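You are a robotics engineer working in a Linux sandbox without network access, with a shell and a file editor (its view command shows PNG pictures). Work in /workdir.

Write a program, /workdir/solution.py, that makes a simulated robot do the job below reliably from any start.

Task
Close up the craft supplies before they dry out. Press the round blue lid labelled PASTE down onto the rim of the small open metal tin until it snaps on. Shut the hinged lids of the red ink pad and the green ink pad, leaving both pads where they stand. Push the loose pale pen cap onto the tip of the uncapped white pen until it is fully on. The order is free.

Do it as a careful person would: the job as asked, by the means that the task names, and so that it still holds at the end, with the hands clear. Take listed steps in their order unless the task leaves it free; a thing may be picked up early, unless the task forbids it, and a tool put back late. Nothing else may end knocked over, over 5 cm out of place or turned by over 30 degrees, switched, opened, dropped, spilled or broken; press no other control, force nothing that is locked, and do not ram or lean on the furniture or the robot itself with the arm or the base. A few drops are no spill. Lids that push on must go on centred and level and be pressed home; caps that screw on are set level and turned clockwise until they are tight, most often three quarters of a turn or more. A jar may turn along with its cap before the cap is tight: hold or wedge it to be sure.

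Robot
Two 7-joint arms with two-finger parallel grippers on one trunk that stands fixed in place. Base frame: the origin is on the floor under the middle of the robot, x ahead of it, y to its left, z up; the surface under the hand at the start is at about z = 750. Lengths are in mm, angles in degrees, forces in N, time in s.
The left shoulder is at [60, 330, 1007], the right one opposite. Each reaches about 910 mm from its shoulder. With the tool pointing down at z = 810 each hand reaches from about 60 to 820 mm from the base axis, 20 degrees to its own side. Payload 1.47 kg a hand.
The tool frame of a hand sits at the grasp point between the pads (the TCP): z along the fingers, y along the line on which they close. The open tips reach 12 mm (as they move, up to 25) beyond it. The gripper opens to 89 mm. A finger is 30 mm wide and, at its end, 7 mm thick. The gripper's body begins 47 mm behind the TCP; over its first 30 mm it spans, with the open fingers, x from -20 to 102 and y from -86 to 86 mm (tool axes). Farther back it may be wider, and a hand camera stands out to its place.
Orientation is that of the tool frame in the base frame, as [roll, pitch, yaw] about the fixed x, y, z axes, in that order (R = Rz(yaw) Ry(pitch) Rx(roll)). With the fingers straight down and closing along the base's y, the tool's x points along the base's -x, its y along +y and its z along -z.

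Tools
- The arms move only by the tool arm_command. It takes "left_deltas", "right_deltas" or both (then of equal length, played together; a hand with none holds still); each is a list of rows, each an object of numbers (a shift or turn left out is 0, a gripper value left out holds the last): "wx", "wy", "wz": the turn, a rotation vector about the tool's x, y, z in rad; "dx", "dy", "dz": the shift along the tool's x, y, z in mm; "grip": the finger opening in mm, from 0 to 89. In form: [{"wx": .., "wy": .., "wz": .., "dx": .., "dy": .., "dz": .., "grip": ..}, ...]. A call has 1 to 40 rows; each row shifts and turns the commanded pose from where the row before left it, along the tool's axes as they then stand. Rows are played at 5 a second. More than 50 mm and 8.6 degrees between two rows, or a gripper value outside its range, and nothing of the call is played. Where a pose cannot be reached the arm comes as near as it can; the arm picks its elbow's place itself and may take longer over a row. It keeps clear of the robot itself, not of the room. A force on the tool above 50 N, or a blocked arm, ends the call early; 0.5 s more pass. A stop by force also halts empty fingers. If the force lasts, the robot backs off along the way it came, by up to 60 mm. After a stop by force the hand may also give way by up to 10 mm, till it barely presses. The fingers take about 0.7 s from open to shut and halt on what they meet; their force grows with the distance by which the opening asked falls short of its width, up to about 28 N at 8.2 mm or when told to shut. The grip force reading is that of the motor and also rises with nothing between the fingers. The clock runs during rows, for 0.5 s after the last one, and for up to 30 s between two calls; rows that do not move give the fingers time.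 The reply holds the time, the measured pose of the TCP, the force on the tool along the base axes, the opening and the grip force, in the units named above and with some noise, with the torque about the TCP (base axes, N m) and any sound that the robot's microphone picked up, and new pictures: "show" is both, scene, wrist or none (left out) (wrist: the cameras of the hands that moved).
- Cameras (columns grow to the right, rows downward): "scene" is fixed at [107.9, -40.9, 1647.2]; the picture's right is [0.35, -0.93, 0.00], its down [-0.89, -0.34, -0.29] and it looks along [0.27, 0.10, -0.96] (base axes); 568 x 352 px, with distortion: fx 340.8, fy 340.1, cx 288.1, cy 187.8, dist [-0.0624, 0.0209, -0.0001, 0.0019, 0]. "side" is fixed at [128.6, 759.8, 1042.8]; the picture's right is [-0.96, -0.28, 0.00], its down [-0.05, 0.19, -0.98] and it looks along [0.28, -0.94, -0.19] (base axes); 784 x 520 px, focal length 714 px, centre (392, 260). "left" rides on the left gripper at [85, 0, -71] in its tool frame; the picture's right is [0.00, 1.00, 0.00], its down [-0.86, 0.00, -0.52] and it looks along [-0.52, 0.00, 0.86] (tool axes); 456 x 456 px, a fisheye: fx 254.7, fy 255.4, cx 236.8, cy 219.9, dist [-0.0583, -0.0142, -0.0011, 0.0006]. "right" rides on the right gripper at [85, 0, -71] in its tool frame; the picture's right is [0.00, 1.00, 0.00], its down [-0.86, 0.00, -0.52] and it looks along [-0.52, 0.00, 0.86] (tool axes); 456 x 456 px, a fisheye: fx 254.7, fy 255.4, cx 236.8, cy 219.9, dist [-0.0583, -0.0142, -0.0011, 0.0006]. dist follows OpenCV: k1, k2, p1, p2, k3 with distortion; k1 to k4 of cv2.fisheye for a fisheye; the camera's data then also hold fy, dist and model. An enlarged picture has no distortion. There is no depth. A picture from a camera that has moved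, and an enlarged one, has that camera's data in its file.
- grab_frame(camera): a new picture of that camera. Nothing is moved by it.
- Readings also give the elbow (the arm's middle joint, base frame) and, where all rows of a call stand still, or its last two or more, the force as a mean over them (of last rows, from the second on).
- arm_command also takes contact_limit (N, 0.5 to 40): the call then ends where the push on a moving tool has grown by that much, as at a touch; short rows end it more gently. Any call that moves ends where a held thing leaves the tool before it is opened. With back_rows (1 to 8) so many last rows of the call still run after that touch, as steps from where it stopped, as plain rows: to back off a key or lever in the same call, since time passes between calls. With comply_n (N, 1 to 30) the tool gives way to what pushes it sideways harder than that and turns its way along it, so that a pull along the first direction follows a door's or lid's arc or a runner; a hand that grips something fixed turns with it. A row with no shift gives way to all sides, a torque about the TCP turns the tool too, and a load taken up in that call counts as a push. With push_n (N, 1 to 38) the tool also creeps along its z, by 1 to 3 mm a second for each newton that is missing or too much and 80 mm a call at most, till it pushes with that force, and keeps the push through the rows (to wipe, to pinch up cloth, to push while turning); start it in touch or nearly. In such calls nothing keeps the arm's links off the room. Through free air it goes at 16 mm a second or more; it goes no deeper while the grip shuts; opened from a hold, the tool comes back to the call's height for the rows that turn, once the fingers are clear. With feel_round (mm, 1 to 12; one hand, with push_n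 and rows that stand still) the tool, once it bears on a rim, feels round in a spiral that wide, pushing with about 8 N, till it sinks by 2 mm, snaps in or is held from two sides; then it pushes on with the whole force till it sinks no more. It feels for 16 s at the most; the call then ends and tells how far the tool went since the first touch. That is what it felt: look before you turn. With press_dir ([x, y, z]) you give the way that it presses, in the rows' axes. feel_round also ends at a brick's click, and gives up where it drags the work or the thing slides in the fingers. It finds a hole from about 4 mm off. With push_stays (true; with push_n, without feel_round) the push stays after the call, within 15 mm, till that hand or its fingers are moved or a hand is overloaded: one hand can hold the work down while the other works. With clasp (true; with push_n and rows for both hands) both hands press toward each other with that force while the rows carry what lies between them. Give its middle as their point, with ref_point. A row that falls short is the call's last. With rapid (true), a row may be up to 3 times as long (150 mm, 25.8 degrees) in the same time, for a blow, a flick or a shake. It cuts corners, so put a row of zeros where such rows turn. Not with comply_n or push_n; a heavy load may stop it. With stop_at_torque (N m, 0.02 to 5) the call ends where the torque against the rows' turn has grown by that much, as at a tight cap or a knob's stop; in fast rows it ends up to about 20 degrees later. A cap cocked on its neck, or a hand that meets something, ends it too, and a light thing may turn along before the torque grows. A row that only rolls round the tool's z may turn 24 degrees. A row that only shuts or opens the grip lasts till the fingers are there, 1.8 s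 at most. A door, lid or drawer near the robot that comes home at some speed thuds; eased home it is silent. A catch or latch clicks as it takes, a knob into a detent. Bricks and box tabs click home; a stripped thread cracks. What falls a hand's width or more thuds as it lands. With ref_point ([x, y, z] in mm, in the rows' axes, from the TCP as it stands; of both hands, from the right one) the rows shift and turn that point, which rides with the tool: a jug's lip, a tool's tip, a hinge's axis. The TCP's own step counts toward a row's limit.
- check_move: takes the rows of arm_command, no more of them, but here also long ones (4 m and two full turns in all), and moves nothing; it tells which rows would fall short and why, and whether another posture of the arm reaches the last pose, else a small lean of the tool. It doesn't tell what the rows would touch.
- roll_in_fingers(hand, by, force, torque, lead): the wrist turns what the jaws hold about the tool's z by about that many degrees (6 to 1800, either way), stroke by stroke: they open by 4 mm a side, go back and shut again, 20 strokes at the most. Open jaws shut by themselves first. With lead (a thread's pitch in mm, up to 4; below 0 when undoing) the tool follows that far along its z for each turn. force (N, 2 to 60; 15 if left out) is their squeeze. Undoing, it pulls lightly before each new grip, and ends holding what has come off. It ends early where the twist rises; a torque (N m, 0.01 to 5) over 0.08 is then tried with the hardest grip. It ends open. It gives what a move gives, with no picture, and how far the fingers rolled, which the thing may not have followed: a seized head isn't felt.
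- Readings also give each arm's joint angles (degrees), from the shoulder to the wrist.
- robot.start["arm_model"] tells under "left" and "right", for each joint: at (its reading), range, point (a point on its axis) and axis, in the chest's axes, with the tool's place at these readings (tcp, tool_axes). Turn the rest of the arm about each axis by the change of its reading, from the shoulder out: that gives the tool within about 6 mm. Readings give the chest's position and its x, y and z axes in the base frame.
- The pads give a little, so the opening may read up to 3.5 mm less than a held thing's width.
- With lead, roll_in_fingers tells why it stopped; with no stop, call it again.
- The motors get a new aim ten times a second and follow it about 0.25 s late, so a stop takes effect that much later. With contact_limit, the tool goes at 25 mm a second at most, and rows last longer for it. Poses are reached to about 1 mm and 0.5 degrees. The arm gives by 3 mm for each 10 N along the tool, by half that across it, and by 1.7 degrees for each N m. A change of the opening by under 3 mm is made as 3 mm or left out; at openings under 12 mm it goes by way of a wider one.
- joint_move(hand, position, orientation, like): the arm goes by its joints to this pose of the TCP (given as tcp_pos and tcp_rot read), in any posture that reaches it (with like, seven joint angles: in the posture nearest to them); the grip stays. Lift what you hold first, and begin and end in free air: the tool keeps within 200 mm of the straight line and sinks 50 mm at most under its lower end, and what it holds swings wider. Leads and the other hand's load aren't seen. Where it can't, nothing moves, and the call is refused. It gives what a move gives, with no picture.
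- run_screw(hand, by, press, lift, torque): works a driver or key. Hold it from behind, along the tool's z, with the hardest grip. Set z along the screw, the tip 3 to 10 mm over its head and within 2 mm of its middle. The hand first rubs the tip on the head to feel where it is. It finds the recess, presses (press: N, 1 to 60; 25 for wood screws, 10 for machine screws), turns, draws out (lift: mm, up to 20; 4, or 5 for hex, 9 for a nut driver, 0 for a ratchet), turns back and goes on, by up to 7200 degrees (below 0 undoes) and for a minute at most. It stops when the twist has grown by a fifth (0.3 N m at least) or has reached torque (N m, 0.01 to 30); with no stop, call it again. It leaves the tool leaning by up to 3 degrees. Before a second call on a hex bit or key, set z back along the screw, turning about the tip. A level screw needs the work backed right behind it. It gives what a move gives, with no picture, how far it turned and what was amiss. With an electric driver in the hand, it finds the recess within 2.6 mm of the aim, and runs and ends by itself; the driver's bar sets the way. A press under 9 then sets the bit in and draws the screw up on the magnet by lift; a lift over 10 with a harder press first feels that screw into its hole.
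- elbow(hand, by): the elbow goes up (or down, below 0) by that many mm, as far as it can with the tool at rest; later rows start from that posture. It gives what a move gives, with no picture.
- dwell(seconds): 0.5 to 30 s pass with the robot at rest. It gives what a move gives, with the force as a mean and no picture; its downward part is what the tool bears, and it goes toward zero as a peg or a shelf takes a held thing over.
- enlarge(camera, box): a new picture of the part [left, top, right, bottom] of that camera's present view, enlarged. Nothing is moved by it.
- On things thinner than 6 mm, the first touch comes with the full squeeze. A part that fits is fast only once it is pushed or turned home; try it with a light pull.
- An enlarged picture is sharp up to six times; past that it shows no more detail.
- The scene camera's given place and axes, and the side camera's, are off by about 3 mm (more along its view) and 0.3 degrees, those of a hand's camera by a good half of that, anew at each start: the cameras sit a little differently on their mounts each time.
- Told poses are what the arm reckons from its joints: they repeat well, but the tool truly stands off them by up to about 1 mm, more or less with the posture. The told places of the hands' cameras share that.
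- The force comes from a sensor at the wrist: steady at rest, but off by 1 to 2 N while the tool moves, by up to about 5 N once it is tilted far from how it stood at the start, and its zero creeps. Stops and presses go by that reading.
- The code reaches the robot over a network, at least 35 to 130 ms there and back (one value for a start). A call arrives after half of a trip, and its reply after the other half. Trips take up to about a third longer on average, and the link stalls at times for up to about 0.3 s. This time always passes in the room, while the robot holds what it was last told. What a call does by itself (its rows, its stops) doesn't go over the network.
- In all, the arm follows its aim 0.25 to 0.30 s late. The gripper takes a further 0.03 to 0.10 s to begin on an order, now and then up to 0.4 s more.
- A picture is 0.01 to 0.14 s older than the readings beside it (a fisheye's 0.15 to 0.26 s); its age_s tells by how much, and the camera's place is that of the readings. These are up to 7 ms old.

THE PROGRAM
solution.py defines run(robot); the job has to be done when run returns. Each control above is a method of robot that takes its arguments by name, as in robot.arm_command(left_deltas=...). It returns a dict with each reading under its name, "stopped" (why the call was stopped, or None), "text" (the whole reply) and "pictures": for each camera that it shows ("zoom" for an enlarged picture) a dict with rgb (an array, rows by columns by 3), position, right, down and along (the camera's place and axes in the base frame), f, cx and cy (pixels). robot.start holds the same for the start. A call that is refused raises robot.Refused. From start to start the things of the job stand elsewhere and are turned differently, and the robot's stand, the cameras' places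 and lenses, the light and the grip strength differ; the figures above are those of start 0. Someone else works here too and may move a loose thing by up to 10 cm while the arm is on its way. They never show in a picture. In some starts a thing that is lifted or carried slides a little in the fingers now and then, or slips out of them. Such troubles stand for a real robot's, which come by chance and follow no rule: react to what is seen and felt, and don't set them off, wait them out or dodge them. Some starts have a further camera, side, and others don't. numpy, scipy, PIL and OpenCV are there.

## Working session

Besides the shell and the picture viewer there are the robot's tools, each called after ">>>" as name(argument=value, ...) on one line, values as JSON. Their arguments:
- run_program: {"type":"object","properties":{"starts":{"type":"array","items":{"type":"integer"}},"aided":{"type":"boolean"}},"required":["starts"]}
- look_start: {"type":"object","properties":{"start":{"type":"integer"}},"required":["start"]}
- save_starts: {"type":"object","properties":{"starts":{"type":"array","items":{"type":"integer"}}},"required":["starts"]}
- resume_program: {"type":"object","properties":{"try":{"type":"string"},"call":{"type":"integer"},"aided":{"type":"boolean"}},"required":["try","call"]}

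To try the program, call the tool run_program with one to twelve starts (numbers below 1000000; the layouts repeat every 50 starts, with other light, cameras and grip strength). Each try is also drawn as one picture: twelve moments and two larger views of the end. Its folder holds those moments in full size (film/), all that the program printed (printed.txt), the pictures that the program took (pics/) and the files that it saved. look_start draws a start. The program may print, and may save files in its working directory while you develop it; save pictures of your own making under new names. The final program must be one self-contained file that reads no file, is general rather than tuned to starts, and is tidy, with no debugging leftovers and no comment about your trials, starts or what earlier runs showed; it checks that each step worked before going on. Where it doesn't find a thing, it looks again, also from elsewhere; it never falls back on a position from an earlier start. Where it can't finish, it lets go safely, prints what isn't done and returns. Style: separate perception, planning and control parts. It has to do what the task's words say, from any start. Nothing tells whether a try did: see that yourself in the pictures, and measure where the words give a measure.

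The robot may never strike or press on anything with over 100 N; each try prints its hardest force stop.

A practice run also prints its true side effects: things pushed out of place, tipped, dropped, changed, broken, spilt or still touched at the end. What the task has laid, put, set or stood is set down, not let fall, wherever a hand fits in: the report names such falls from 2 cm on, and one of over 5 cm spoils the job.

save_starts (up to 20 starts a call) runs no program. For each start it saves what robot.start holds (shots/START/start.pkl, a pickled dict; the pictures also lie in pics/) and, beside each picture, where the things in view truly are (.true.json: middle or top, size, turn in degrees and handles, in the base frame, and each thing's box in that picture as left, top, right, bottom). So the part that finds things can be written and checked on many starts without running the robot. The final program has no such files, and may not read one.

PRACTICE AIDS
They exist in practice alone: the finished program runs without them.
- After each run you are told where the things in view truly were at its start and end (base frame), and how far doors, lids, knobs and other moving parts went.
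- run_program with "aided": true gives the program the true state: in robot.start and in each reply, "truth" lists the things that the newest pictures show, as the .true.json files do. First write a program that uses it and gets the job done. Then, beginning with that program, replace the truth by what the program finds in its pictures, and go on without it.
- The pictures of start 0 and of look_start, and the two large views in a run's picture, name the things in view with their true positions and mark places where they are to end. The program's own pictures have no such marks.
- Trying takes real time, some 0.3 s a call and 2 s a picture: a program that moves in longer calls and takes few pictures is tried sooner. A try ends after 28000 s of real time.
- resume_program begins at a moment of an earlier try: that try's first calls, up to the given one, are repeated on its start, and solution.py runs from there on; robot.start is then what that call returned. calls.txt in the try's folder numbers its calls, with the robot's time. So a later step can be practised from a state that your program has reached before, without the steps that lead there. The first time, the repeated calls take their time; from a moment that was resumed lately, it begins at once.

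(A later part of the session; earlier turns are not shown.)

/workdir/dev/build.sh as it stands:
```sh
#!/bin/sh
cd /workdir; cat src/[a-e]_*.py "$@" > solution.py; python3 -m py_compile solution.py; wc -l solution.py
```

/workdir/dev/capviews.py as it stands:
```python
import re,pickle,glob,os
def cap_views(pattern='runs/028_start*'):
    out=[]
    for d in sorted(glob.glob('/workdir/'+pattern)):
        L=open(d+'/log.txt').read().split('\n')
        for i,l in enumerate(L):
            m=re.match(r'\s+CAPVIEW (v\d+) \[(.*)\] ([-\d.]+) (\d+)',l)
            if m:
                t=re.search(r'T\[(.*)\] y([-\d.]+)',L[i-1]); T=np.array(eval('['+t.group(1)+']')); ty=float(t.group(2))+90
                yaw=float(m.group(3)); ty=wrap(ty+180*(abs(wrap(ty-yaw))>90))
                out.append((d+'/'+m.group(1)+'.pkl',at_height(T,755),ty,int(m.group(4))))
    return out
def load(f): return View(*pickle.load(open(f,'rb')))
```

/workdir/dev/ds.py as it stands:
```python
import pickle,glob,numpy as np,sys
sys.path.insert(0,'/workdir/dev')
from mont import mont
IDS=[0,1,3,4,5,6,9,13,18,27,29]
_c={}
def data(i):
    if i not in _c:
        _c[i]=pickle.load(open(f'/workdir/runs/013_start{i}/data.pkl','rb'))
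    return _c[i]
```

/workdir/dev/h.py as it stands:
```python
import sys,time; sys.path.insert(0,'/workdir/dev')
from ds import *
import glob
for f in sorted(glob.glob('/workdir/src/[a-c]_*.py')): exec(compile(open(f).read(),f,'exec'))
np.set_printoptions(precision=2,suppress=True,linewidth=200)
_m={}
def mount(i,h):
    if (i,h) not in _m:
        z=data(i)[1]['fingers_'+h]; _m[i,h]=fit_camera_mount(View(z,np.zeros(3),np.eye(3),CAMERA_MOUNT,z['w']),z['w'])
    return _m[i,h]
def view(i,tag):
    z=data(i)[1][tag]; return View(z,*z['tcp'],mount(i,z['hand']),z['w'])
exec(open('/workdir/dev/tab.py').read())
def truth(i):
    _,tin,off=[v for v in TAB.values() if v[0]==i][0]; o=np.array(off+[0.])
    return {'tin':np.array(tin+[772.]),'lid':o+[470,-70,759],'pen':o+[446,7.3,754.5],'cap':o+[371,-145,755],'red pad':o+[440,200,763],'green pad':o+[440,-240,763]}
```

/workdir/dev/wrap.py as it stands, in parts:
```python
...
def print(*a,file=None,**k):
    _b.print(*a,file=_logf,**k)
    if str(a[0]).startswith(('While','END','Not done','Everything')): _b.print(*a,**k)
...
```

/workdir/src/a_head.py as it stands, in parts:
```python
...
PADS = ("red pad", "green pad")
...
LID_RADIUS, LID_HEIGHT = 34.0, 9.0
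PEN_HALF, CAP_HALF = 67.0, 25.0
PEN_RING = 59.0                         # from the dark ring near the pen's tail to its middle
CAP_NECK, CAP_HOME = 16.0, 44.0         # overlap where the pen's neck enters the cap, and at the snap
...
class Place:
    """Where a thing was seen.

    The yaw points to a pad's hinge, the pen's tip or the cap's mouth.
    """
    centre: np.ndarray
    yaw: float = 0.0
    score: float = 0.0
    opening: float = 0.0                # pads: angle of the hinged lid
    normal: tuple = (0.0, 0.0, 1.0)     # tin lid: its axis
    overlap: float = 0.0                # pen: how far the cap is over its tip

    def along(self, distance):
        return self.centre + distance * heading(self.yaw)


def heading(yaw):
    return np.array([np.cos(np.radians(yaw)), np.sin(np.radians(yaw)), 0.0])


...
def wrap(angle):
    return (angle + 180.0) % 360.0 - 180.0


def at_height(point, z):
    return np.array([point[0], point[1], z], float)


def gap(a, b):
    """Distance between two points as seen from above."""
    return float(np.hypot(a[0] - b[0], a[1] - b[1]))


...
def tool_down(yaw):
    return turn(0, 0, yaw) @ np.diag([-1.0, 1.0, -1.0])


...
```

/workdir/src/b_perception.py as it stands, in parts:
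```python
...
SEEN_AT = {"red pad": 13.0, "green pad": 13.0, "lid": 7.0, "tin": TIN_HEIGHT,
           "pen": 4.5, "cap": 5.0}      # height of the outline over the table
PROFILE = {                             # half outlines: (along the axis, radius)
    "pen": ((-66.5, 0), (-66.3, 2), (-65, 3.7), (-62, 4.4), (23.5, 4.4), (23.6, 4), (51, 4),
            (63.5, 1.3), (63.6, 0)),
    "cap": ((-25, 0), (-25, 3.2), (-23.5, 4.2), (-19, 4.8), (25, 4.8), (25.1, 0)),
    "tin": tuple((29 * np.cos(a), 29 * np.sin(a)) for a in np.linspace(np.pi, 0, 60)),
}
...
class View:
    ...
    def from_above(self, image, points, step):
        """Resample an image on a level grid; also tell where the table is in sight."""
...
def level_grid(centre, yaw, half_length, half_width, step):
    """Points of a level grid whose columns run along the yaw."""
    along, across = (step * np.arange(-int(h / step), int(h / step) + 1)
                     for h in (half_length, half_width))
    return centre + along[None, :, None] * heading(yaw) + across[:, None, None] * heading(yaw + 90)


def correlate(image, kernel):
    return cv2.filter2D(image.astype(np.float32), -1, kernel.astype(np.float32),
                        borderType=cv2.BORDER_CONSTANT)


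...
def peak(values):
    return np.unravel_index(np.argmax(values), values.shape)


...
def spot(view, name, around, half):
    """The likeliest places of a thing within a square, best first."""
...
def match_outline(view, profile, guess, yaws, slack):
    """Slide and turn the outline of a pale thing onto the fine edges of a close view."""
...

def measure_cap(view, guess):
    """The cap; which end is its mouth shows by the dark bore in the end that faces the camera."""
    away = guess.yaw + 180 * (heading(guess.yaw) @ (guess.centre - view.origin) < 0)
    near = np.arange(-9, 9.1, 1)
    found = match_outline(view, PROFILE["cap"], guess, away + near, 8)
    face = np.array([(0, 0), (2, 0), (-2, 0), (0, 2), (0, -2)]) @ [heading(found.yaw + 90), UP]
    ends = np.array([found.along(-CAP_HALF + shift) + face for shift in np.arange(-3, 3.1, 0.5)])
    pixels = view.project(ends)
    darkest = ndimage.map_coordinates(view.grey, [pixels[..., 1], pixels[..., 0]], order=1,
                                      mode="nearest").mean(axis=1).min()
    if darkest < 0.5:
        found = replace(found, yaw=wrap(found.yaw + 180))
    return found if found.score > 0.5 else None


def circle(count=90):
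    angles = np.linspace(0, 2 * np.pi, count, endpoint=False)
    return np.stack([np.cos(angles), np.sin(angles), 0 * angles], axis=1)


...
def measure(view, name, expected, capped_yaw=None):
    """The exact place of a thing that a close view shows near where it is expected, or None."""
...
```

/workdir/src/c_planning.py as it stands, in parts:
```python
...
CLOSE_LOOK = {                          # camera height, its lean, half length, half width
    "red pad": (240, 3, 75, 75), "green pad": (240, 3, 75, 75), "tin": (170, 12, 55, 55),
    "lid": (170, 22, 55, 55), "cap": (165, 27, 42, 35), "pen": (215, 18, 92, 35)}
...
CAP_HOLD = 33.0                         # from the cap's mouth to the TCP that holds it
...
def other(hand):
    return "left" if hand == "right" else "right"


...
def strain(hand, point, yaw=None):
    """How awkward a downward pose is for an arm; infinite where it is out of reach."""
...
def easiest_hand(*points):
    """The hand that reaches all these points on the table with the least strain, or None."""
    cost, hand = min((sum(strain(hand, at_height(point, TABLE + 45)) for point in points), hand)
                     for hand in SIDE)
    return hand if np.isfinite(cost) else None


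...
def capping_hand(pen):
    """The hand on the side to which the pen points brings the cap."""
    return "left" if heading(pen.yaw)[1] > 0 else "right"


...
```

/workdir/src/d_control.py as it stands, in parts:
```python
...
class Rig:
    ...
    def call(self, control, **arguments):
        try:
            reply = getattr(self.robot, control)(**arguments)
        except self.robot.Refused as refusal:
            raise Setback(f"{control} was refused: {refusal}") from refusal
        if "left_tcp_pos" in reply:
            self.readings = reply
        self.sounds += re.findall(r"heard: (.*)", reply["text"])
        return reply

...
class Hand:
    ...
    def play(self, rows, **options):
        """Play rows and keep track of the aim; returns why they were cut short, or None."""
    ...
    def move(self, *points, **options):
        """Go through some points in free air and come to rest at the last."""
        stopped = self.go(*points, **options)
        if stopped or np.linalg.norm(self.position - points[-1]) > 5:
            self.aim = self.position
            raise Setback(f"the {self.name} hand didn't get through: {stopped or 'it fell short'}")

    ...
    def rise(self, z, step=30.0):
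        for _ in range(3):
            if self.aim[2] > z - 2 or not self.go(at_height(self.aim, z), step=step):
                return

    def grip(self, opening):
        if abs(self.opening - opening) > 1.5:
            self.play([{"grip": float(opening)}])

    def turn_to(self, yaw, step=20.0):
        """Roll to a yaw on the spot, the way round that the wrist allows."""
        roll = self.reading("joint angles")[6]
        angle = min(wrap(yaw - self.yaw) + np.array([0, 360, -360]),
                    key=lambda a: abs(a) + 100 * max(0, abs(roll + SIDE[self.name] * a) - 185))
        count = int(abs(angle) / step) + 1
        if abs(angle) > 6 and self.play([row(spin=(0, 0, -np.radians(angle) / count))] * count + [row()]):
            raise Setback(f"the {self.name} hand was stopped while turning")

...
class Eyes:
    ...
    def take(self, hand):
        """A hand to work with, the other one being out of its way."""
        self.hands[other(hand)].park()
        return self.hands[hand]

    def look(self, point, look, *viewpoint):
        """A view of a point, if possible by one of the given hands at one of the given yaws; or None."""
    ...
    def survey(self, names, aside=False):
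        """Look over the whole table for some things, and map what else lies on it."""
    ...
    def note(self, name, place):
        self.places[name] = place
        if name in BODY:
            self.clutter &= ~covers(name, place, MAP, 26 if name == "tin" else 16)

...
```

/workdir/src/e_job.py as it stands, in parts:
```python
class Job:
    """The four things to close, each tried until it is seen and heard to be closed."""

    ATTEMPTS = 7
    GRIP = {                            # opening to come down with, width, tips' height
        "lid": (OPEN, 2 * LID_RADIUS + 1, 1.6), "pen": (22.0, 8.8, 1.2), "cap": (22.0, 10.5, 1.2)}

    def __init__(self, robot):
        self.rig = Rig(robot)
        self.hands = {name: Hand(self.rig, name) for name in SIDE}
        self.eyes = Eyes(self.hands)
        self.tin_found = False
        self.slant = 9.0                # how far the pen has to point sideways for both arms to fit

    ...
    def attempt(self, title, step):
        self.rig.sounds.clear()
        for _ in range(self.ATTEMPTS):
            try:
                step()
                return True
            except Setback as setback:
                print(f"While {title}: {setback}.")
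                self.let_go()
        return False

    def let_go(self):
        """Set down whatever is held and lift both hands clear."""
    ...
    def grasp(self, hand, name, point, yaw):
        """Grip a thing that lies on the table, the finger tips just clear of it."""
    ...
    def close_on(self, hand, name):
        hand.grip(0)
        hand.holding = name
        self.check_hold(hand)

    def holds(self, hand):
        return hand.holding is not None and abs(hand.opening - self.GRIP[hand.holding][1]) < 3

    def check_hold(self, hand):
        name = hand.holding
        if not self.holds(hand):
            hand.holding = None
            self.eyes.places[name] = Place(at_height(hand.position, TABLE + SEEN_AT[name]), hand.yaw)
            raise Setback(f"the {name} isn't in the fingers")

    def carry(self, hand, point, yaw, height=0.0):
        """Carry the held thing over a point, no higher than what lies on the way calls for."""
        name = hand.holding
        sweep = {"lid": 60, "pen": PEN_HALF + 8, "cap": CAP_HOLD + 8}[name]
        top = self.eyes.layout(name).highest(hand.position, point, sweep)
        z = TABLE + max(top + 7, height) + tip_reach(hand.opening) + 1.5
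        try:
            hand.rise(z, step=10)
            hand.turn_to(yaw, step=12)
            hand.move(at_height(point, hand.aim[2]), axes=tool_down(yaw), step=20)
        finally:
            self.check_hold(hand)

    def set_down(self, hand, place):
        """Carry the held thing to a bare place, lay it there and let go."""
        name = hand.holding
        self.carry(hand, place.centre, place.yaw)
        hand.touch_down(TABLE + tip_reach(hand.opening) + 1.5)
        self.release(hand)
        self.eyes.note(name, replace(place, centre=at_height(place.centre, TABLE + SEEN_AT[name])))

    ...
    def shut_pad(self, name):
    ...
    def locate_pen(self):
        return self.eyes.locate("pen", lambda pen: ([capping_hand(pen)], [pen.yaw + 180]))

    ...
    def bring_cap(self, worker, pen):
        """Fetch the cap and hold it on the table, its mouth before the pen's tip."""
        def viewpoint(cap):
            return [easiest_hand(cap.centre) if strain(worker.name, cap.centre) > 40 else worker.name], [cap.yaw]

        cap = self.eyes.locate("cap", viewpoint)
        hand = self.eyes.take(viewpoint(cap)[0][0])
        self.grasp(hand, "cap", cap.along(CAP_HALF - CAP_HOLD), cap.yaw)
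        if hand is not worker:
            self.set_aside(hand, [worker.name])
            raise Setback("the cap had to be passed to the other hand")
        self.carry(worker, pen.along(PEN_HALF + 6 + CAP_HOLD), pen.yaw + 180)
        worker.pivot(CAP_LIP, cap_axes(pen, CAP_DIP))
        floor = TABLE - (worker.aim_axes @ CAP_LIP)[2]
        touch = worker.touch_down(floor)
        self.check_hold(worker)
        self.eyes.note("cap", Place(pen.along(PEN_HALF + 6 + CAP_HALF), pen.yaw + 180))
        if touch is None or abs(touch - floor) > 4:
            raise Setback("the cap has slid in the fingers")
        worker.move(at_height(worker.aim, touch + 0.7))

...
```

View /tmp/m.png

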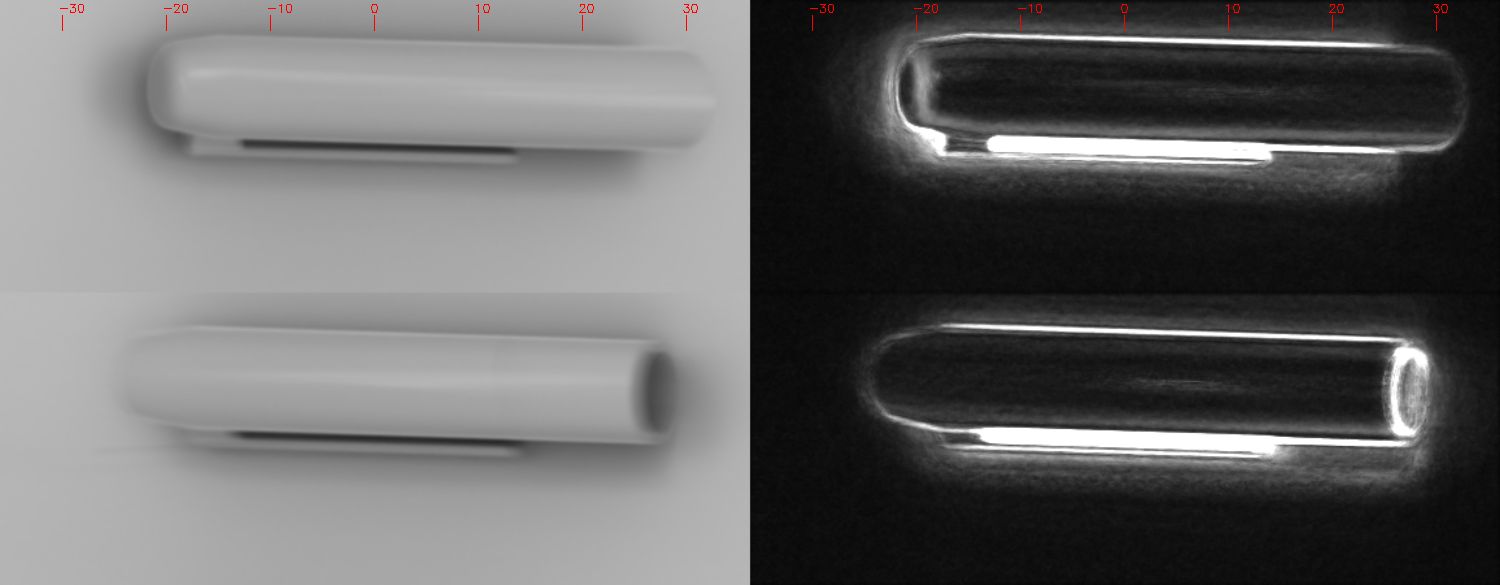

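```bash
cd /workdir && cat >> dev/capviews.py <<'EOF'
def job_cap_views():
    out=[]
    for d in sorted(glob.glob('/workdir/runs/02[2-7]_start*')):
        if not os.path.exists(d+'/log.txt'): continue
        for l in open(d+'/log.txt'):
            m=re.match(r'\s+(v\d+) MEASURE cap .* -> \[(.*?)\] y([-\d.]+) .*T\[(.*)\] y([-\d.]+)',l)
            if not m: continue
            T=np.array(eval('['+m.group(4)+']')); c=np.array(eval('['+m.group(2)+']'))
            if gap(T,c)>10: continue
            ty=float(m.group(5))+90; ref=109 if '026_start17' in d else 170 if abs(float(m.group(3))-170)<5 else 90
            ty=wrap(ty+180*(abs(wrap(ty-ref))>90)); f=d+'/'+m.group(1)+'.pkl'; v=load(f)
            cs=heading(ty)@at_height(T-v.origin,0)/gap(T,v.origin)
            if abs(cs)>0.9: out.append((f,at_height(T,755),ty,0 if cs>0 else 180))
    return out
EOF
cat > /tmp/a.py <<'EOF'
exec(open('/workdir/dev/h.py').read()); exec(open('/workdir/dev/capviews.py').read())
R=[]; D=[]
for f,T,ty,flip in cap_views()+job_cap_views():
    v=load(f); guess=spot(v,'cap',T,45)[0]
    away = guess.yaw + 180 * (heading(guess.yaw) @ (guess.centre - v.origin) < 0)
    found = match_outline(v, PROFILE["cap"], guess, away + np.arange(-9,9.1,1), 8)
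    step=0.25; grid=level_grid(found.centre,found.yaw,40,8,step); im=v.from_above(np.log(v.grey),grid,step)[0]
    D.append((f,T,ty,flip,found,im))
pickle.dump([(f,T,ty,flip,(p.centre,p.yaw,p.score),im) for f,T,ty,flip,p,im in D],open('/tmp/capD.pkl','wb'))
EOF
python3 /tmp/a.py; cat > /tmp/b.py <<'EOF'
exec(open('/workdir/dev/h.py').read()); import pickle
R=[]
for f,T,ty,flip,(c,yaw,s),im in pickle.load(open('/tmp/capD.pkl','rb')):
    along=np.arange(-160,161)*0.25; across=np.arange(-32,33)*0.25
    mid=im[np.abs(across)<=1.5].mean(0); rise=(np.roll(mid,-2)-np.roll(mid,2))*(np.abs(along+22)<10)
    ridge=(np.minimum(np.roll(im,4,0),np.roll(im,-4,0))-im).clip(0,0.6)
    k=np.r_[-np.ones(12),np.ones(104),-np.ones(12)][None]/104
    ln=correlate(ridge,k)*(np.abs(np.abs(across)-4.8)<1.5)[:,None]; r,cc=peak(ln)
    t0=(T-c)@heading(yaw)
    R.append((flip,s,(c-T)@heading(yaw+90),wrap(2*(yaw-ty))/2,rise.max(),along[rise.argmax()]-t0,ln.max(),along[cc]-t0,abs(across[r]),along[rise.argmax()]-along[cc]))
    if ln.max()<0.3 or abs(R[-1][2])>2.3: print(f[-20:],np.round(R[-1],2))
R=np.array(R)
for fl in (0,180):
    a=R[R[:,0]==fl]; print(fl,len(a))
    for i,n in enumerate('score lateral dyaw rise rise_at line line_at line_side rise-line'.split()): print('  %-9s'%n,np.percentile(a[:,i+1],[0,5,50,95,100]))
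EOF
python3 /tmp/b.py
```

```text
028_start28/v139.pkl [180.     0.51  -2.47   0.     1.05 -23.95   0.54   1.8    5.5  -25.75]
028_start29/v097.pkl [  0.     0.34  -2.77  -1.     0.15 -21.48   0.     1.02   5.   -22.5 ]
028_start67/v097.pkl [  0.     0.36  -3.28   0.     0.21 -20.81   0.   -13.31   5.5   -7.5 ]
028_start69/v049.pkl [  0.     0.35  -3.02   0.     0.18 -21.51   0.01  34.24   5.   -55.75]
024_start20/v125.pkl [  0.     0.69   2.5    1.     0.3  -26.7    0.58  -4.45   5.5  -22.25]
027_start19/v205.pkl [  0.     0.65   0.5    0.     0.18 -21.75   0.08  -6.25   5.75 -15.5 ]
027_start19/v251.pkl [  0.     0.62   1.     0.     0.16 -21.5    0.08   6.75   5.75 -28.25]
027_start19/v297.pkl [  0.     0.67   0.5    0.     0.19 -21.     0.08  -5.     6.   -16.  ]
027_start19/v343.pkl [  0.     0.66   0.5    0.     0.16 -21.25   0.08  10.5    5.75 -31.75]
0 99
  score     [0.34 0.4  0.71 0.75 0.77]
  lateral   [-3.28 -1.45  0.91  1.73  2.5 ]
  dyaw      [-1. -1.  0.  1.  1.]
  rise      [0.13 0.14 0.23 0.3  0.33]
  rise_at   [-26.7  -26.28 -25.   -21.51 -20.81]
  line      [0.   0.08 0.58 0.59 0.59]
  line_at   [-13.31  -4.23  -3.25  -1.23  34.24]
  line_side [3.5  5.   5.25 5.75 6.  ]
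  rise-line [-55.75 -23.   -22.25 -19.5   -7.5 ]
180 52
  score     [0.49 0.51 0.67 0.74 0.75]
  lateral   [-2.47 -1.68 -0.81  0.54  0.93]
  dyaw      [-1. -1.  0.  1.  1.]
  rise      [0.51 0.54 1.01 1.12 1.13]
  rise_at   [-24.59 -24.31 -23.54 -22.79 -22.62]
  line      [0.53 0.54 0.56 0.57 0.57]
  line_at   [0.91 0.98 1.98 2.71 3.13]
  line_side [5.   5.25 5.5  5.75 6.  ]
  rise-line [-26.   -25.86 -25.5  -25.   -24.5 ]
```

```bash
cd /workdir && cp -r src /tmp/src_bak_026 && python3 - <<'EOF'
import re
def sub(f,a,b,n=1):
    s=open(f).read(); assert s.count(a)==n,(f,a,s.count(a)); open(f,'w').write(s.replace(a,b))
f='src/b_perception.py'; s=open(f).read()
i=s.index('def measure_cap('); j=s.index('def circle(')
s=s[:i]+'''def faces_with_bore(view, cap):
    """Whether the cap's end toward the camera is its mouth, where the barrel ends in a sharp step."""
    grid = level_grid(cap.along(-CAP_HALF + 2), cap.yaw, 10, 1.5, 0.25)
    shade = view.from_above(np.log(view.grey), grid, 0.25)[0].mean(axis=0)
    return (shade[4:] - shade[:-4]).max() > 0.41


def find_slit(view, guess):
    """The middle of the thin dark slit between the cap's barrel and its clip, or None."""
    grid = level_grid(guess.centre, guess.yaw, 30, 9, 0.25)
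    shade = view.from_above(np.log(view.grey), grid, 0.25)[0]
    furrow = np.minimum(shade[8:], shade[:-8]) - shade[4:-4]
    slit = np.pad(np.ones(104), 12, constant_values=-1)[None] / 104
    likeness = correlate(furrow.clip(0, 0.6), slit)
    return grid[4:-4][peak(likeness)] if likeness.max() > 0.3 else None


def measure_cap(view, guess):
    """The cap, seen along its axis.  It mostly rests on its clip, which then shows beside it."""
    away = guess.yaw + 180 * (heading(guess.yaw) @ (guess.centre - view.origin) < 0)
    found = match_outline(view, PROFILE["cap"], guess, away + np.arange(-9, 10), 8)
    slit, left = find_slit(view, replace(guess, yaw=found.yaw)), heading(found.yaw + 90)
    if found.score < (0.5 if slit is None else 0.3):
        return None
    if slit is not None:
        side = np.sign((slit - guess.centre) @ left)
        found = replace(found, centre=slit - 5.3 * side * left, clip=side)
    if faces_with_bore(view, found):
        found = replace(found, yaw=wrap(found.yaw + 180), clip=-found.clip)
    return found if slit is None else replace(found, centre=found.along(2.7))


'''+s[j:]
open(f,'w').write(s)
sub('src/a_head.py','''    overlap: float = 0.0                # pen: how far the cap is over its tip

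    def along(self, distance):
        return self.centre + distance * heading(self.yaw)
''','''    overlap: float = 0.0                # pen: how far the cap is over its tip
    clip: float = 0.0                   # cap: 1 with its clip on the left, -1 on the right

    def along(self, distance, left=0.0):
        return self.centre + distance * heading(self.yaw) + left * heading(self.yaw + 90)
''')
EOF
cat > /tmp/a.py <<'EOF'
exec(open('/workdir/dev/h.py').read()); exec(open('/workdir/dev/capviews.py').read())
R=[]
for f,T,ty,flip in cap_views()+job_cap_views():
    v=load(f); p=measure(v,'cap',T)
    if not p or abs(wrap(p.yaw-ty))>4: print(f[-20:],flip,p); continue
    e=p.along(0,0.9*p.clip)-T; R.append((flip,e@heading(ty),e@heading(ty+90),wrap(p.yaw-ty),p.score,p.clip))
    if np.linalg.norm(e)>2.6: print(f[-20:],np.round(R[-1],2))
R=np.array(R)
for fl in (0,180): a=R[R[:,0]==fl]; print(fl,len(a),'mean',a.mean(0)[1:],'sd',a.std(0)[1:],'minscore',a[:,4].min())
EOF
python3 /tmp/a.py
```

```text
0 99 mean [-0.41 -0.04  0.05  0.67 -0.84] sd [0.76 0.51 0.41 0.1  0.51] minscore 0.3375530242919922
180 52 mean [ 0.72 -0.1  -0.04  0.66 -0.85] sd [0.54 0.53 0.44 0.07 0.53] minscore 0.4920165538787842
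```

```bash
cd /workdir && cat > dev/sub.py <<'EOF'
def sub(f,a,b,n=1):
    f='/workdir/src/'+f; s=open(f).read(); assert s.count(a)==n,(f,a,s.count(a)); open(f,'w').write(s.replace(a,b))
EOF
python3 - <<'EOF'
exec(open('/workdir/dev/sub.py').read())
sub('b_perception.py','''    slit, left = find_slit(view, replace(guess, yaw=found.yaw)), heading(found.yaw + 90)
    if found.score < (0.5 if slit is None else 0.3):
        return None
    if slit is not None:
        side = np.sign((slit - guess.centre) @ left)
        found = replace(found, centre=slit - 5.3 * side * left, clip=side)
''','''    slit = find_slit(view, replace(guess, yaw=found.yaw))
    if found.score < (0.5 if slit is None else 0.25):
        return None
    if slit is not None:
        left = heading(found.yaw + 90)
        side = np.sign((slit - guess.centre) @ left)
        found = replace(found, centre=slit - (CAP_RADIUS + 0.5) * side * left, clip=side)
''')
sub('a_head.py','PEN_HALF, CAP_HALF = 67.0, 25.0\n','PEN_HALF, CAP_HALF, CAP_RADIUS = 67.0, 25.0, 4.8\n')
sub('e_job.py','''"cap": (22.0, 10.5, 1.2)}''','''"cap": (22.0, 10.5, 0.3)}''')
sub('e_job.py','''        hand.grip(0)
        hand.holding = name
''','''        hand.squeeze(self.GRIP[name][1])
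        hand.holding = name
''')
sub('d_control.py','''    def turn_to(self''','''    def squeeze(self, width):
        """Shut the fingers on a thing, slowly where they meet it, so that it doesn't roll and jam."""
        self.play([{"grip": float(opening)} for opening in (*np.arange(width + 8.5, width - 8, -3), 0)])

    def turn_to(self''')
sub('e_job.py','''        try:
            hand.rise(z, step=10)
            hand.turn_to(yaw, step=12)
            hand.move(at_height(point, hand.aim[2]), axes=tool_down(yaw), step=20)
''','''        try:
            hand.rise(z, step=10)
            self.check_hold(hand)
            hand.turn_to(yaw, step=12)
            hand.move(at_height(point, hand.aim[2]), axes=tool_down(yaw), step=20)
''')
sub('e_job.py','''        name = hand.holding
        if not self.holds(hand):
            hand.holding = None
''','''        name = hand.holding
        if name and not self.holds(hand):
            hand.holding = None
''')
sub('e_job.py','''cap.along(CAP_HALF - CAP_HOLD), cap.yaw)''','''cap.along(CAP_HALF - CAP_HOLD, left=cap.clip), cap.yaw)''')
sub('e_job.py','''        self.carry(worker, pen.along(PEN_HALF + 6 + CAP_HOLD), pen.yaw + 180)
''','''        off_axis = cap.clip * (worker.opening / 2 - CAP_RADIUS)     # the clip is between the fingers too
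        self.carry(worker, pen.along(PEN_HALF + 6 + CAP_HOLD, left=-off_axis), pen.yaw + 180)
''')
sub('e_job.py','''        for _ in range(self.ATTEMPTS):
            try:
                step()
''','''        for count in range(self.ATTEMPTS):
            try:
                if count % 3 == 2:
                    self.eyes.survey([])
                step()
''')
sub('e_job.py','ATTEMPTS = 7','ATTEMPTS = 12')
EOF
cat > dev/e34.py <<'EOF'

# ---- experiment: the pen at all headings, bare and capped
def _run(robot):
    job=Job(robot); eyes=job.eyes
    rng=np.random.default_rng(int(abs(robot.start['left_tcp_pos'][0])*10))
    eyes.survey(list(SEEN_AT))
    for n in PADS: job.attempt(n, lambda: job.shut_pad(n))
    job.attempt('tin',job.close_tin)
    pen=job.locate_pen(); home=pen.centre+(-20,-20,0); out=[]
    for capped in (False,True):
        for rep in range(6):
            yaw=wrap(pen.yaw+60+rng.uniform(-12,12)) if rep else rng.uniform(-8,8)
            def turnit():
                hand=eyes.take(easiest_hand(pen.centre,home))
                flip=min((0,180),key=lambda f: sum(strain(hand.name,at_height(c,795),y+f) for c,y in ((pen.centre,pen.yaw),(home,yaw))))
                job.grasp(hand,'pen',pen.centre,pen.yaw+flip); job.set_down(hand,Place(home,yaw+flip))
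            try: turnit(); pen=replace(pen,centre=home,yaw=yaw)
            except Setback as e:
                out.append('SLIP'); job.let_go(); eyes.capped_yaw=pen.yaw if capped else None; pen=job.locate_pen()
            for flip in (0,180)[capped:]:
                mid=pen.along(CAP_HALF-22) if capped else pen.centre
                v=eyes.look(mid,CLOSE_LOOK['pen'],[capping_hand(pen) if flip else other(capping_hand(pen))],[pen.yaw+flip])
                f=measure(v,'pen',mid,pen.yaw if capped else None)
                out.append('%.0f:%s'%(pen.yaw,'NONE' if not f else 'WRONG' if abs(wrap(f.yaw-pen.yaw))>90 else '%.2f'%f.score+('/%.0f'%f.overlap if capped else '')))
                if f and abs(wrap(f.yaw-pen.yaw))<90: pen=f
                print('   PENVIEW v%03d'%v.n,pen.centre.round(2).tolist(),round(pen.yaw,1),flip,int(capped))
            eyes.note('pen',pen)
        print('END',' '.join(out)); out=[]
        if not capped: print('END capped',job.attempt('pen',job.cap_pen)); pen=eyes.places['pen']
EOF
dev/build.sh dev/wrap.py dev/e34.py
```

```text
1539 solution.py
```

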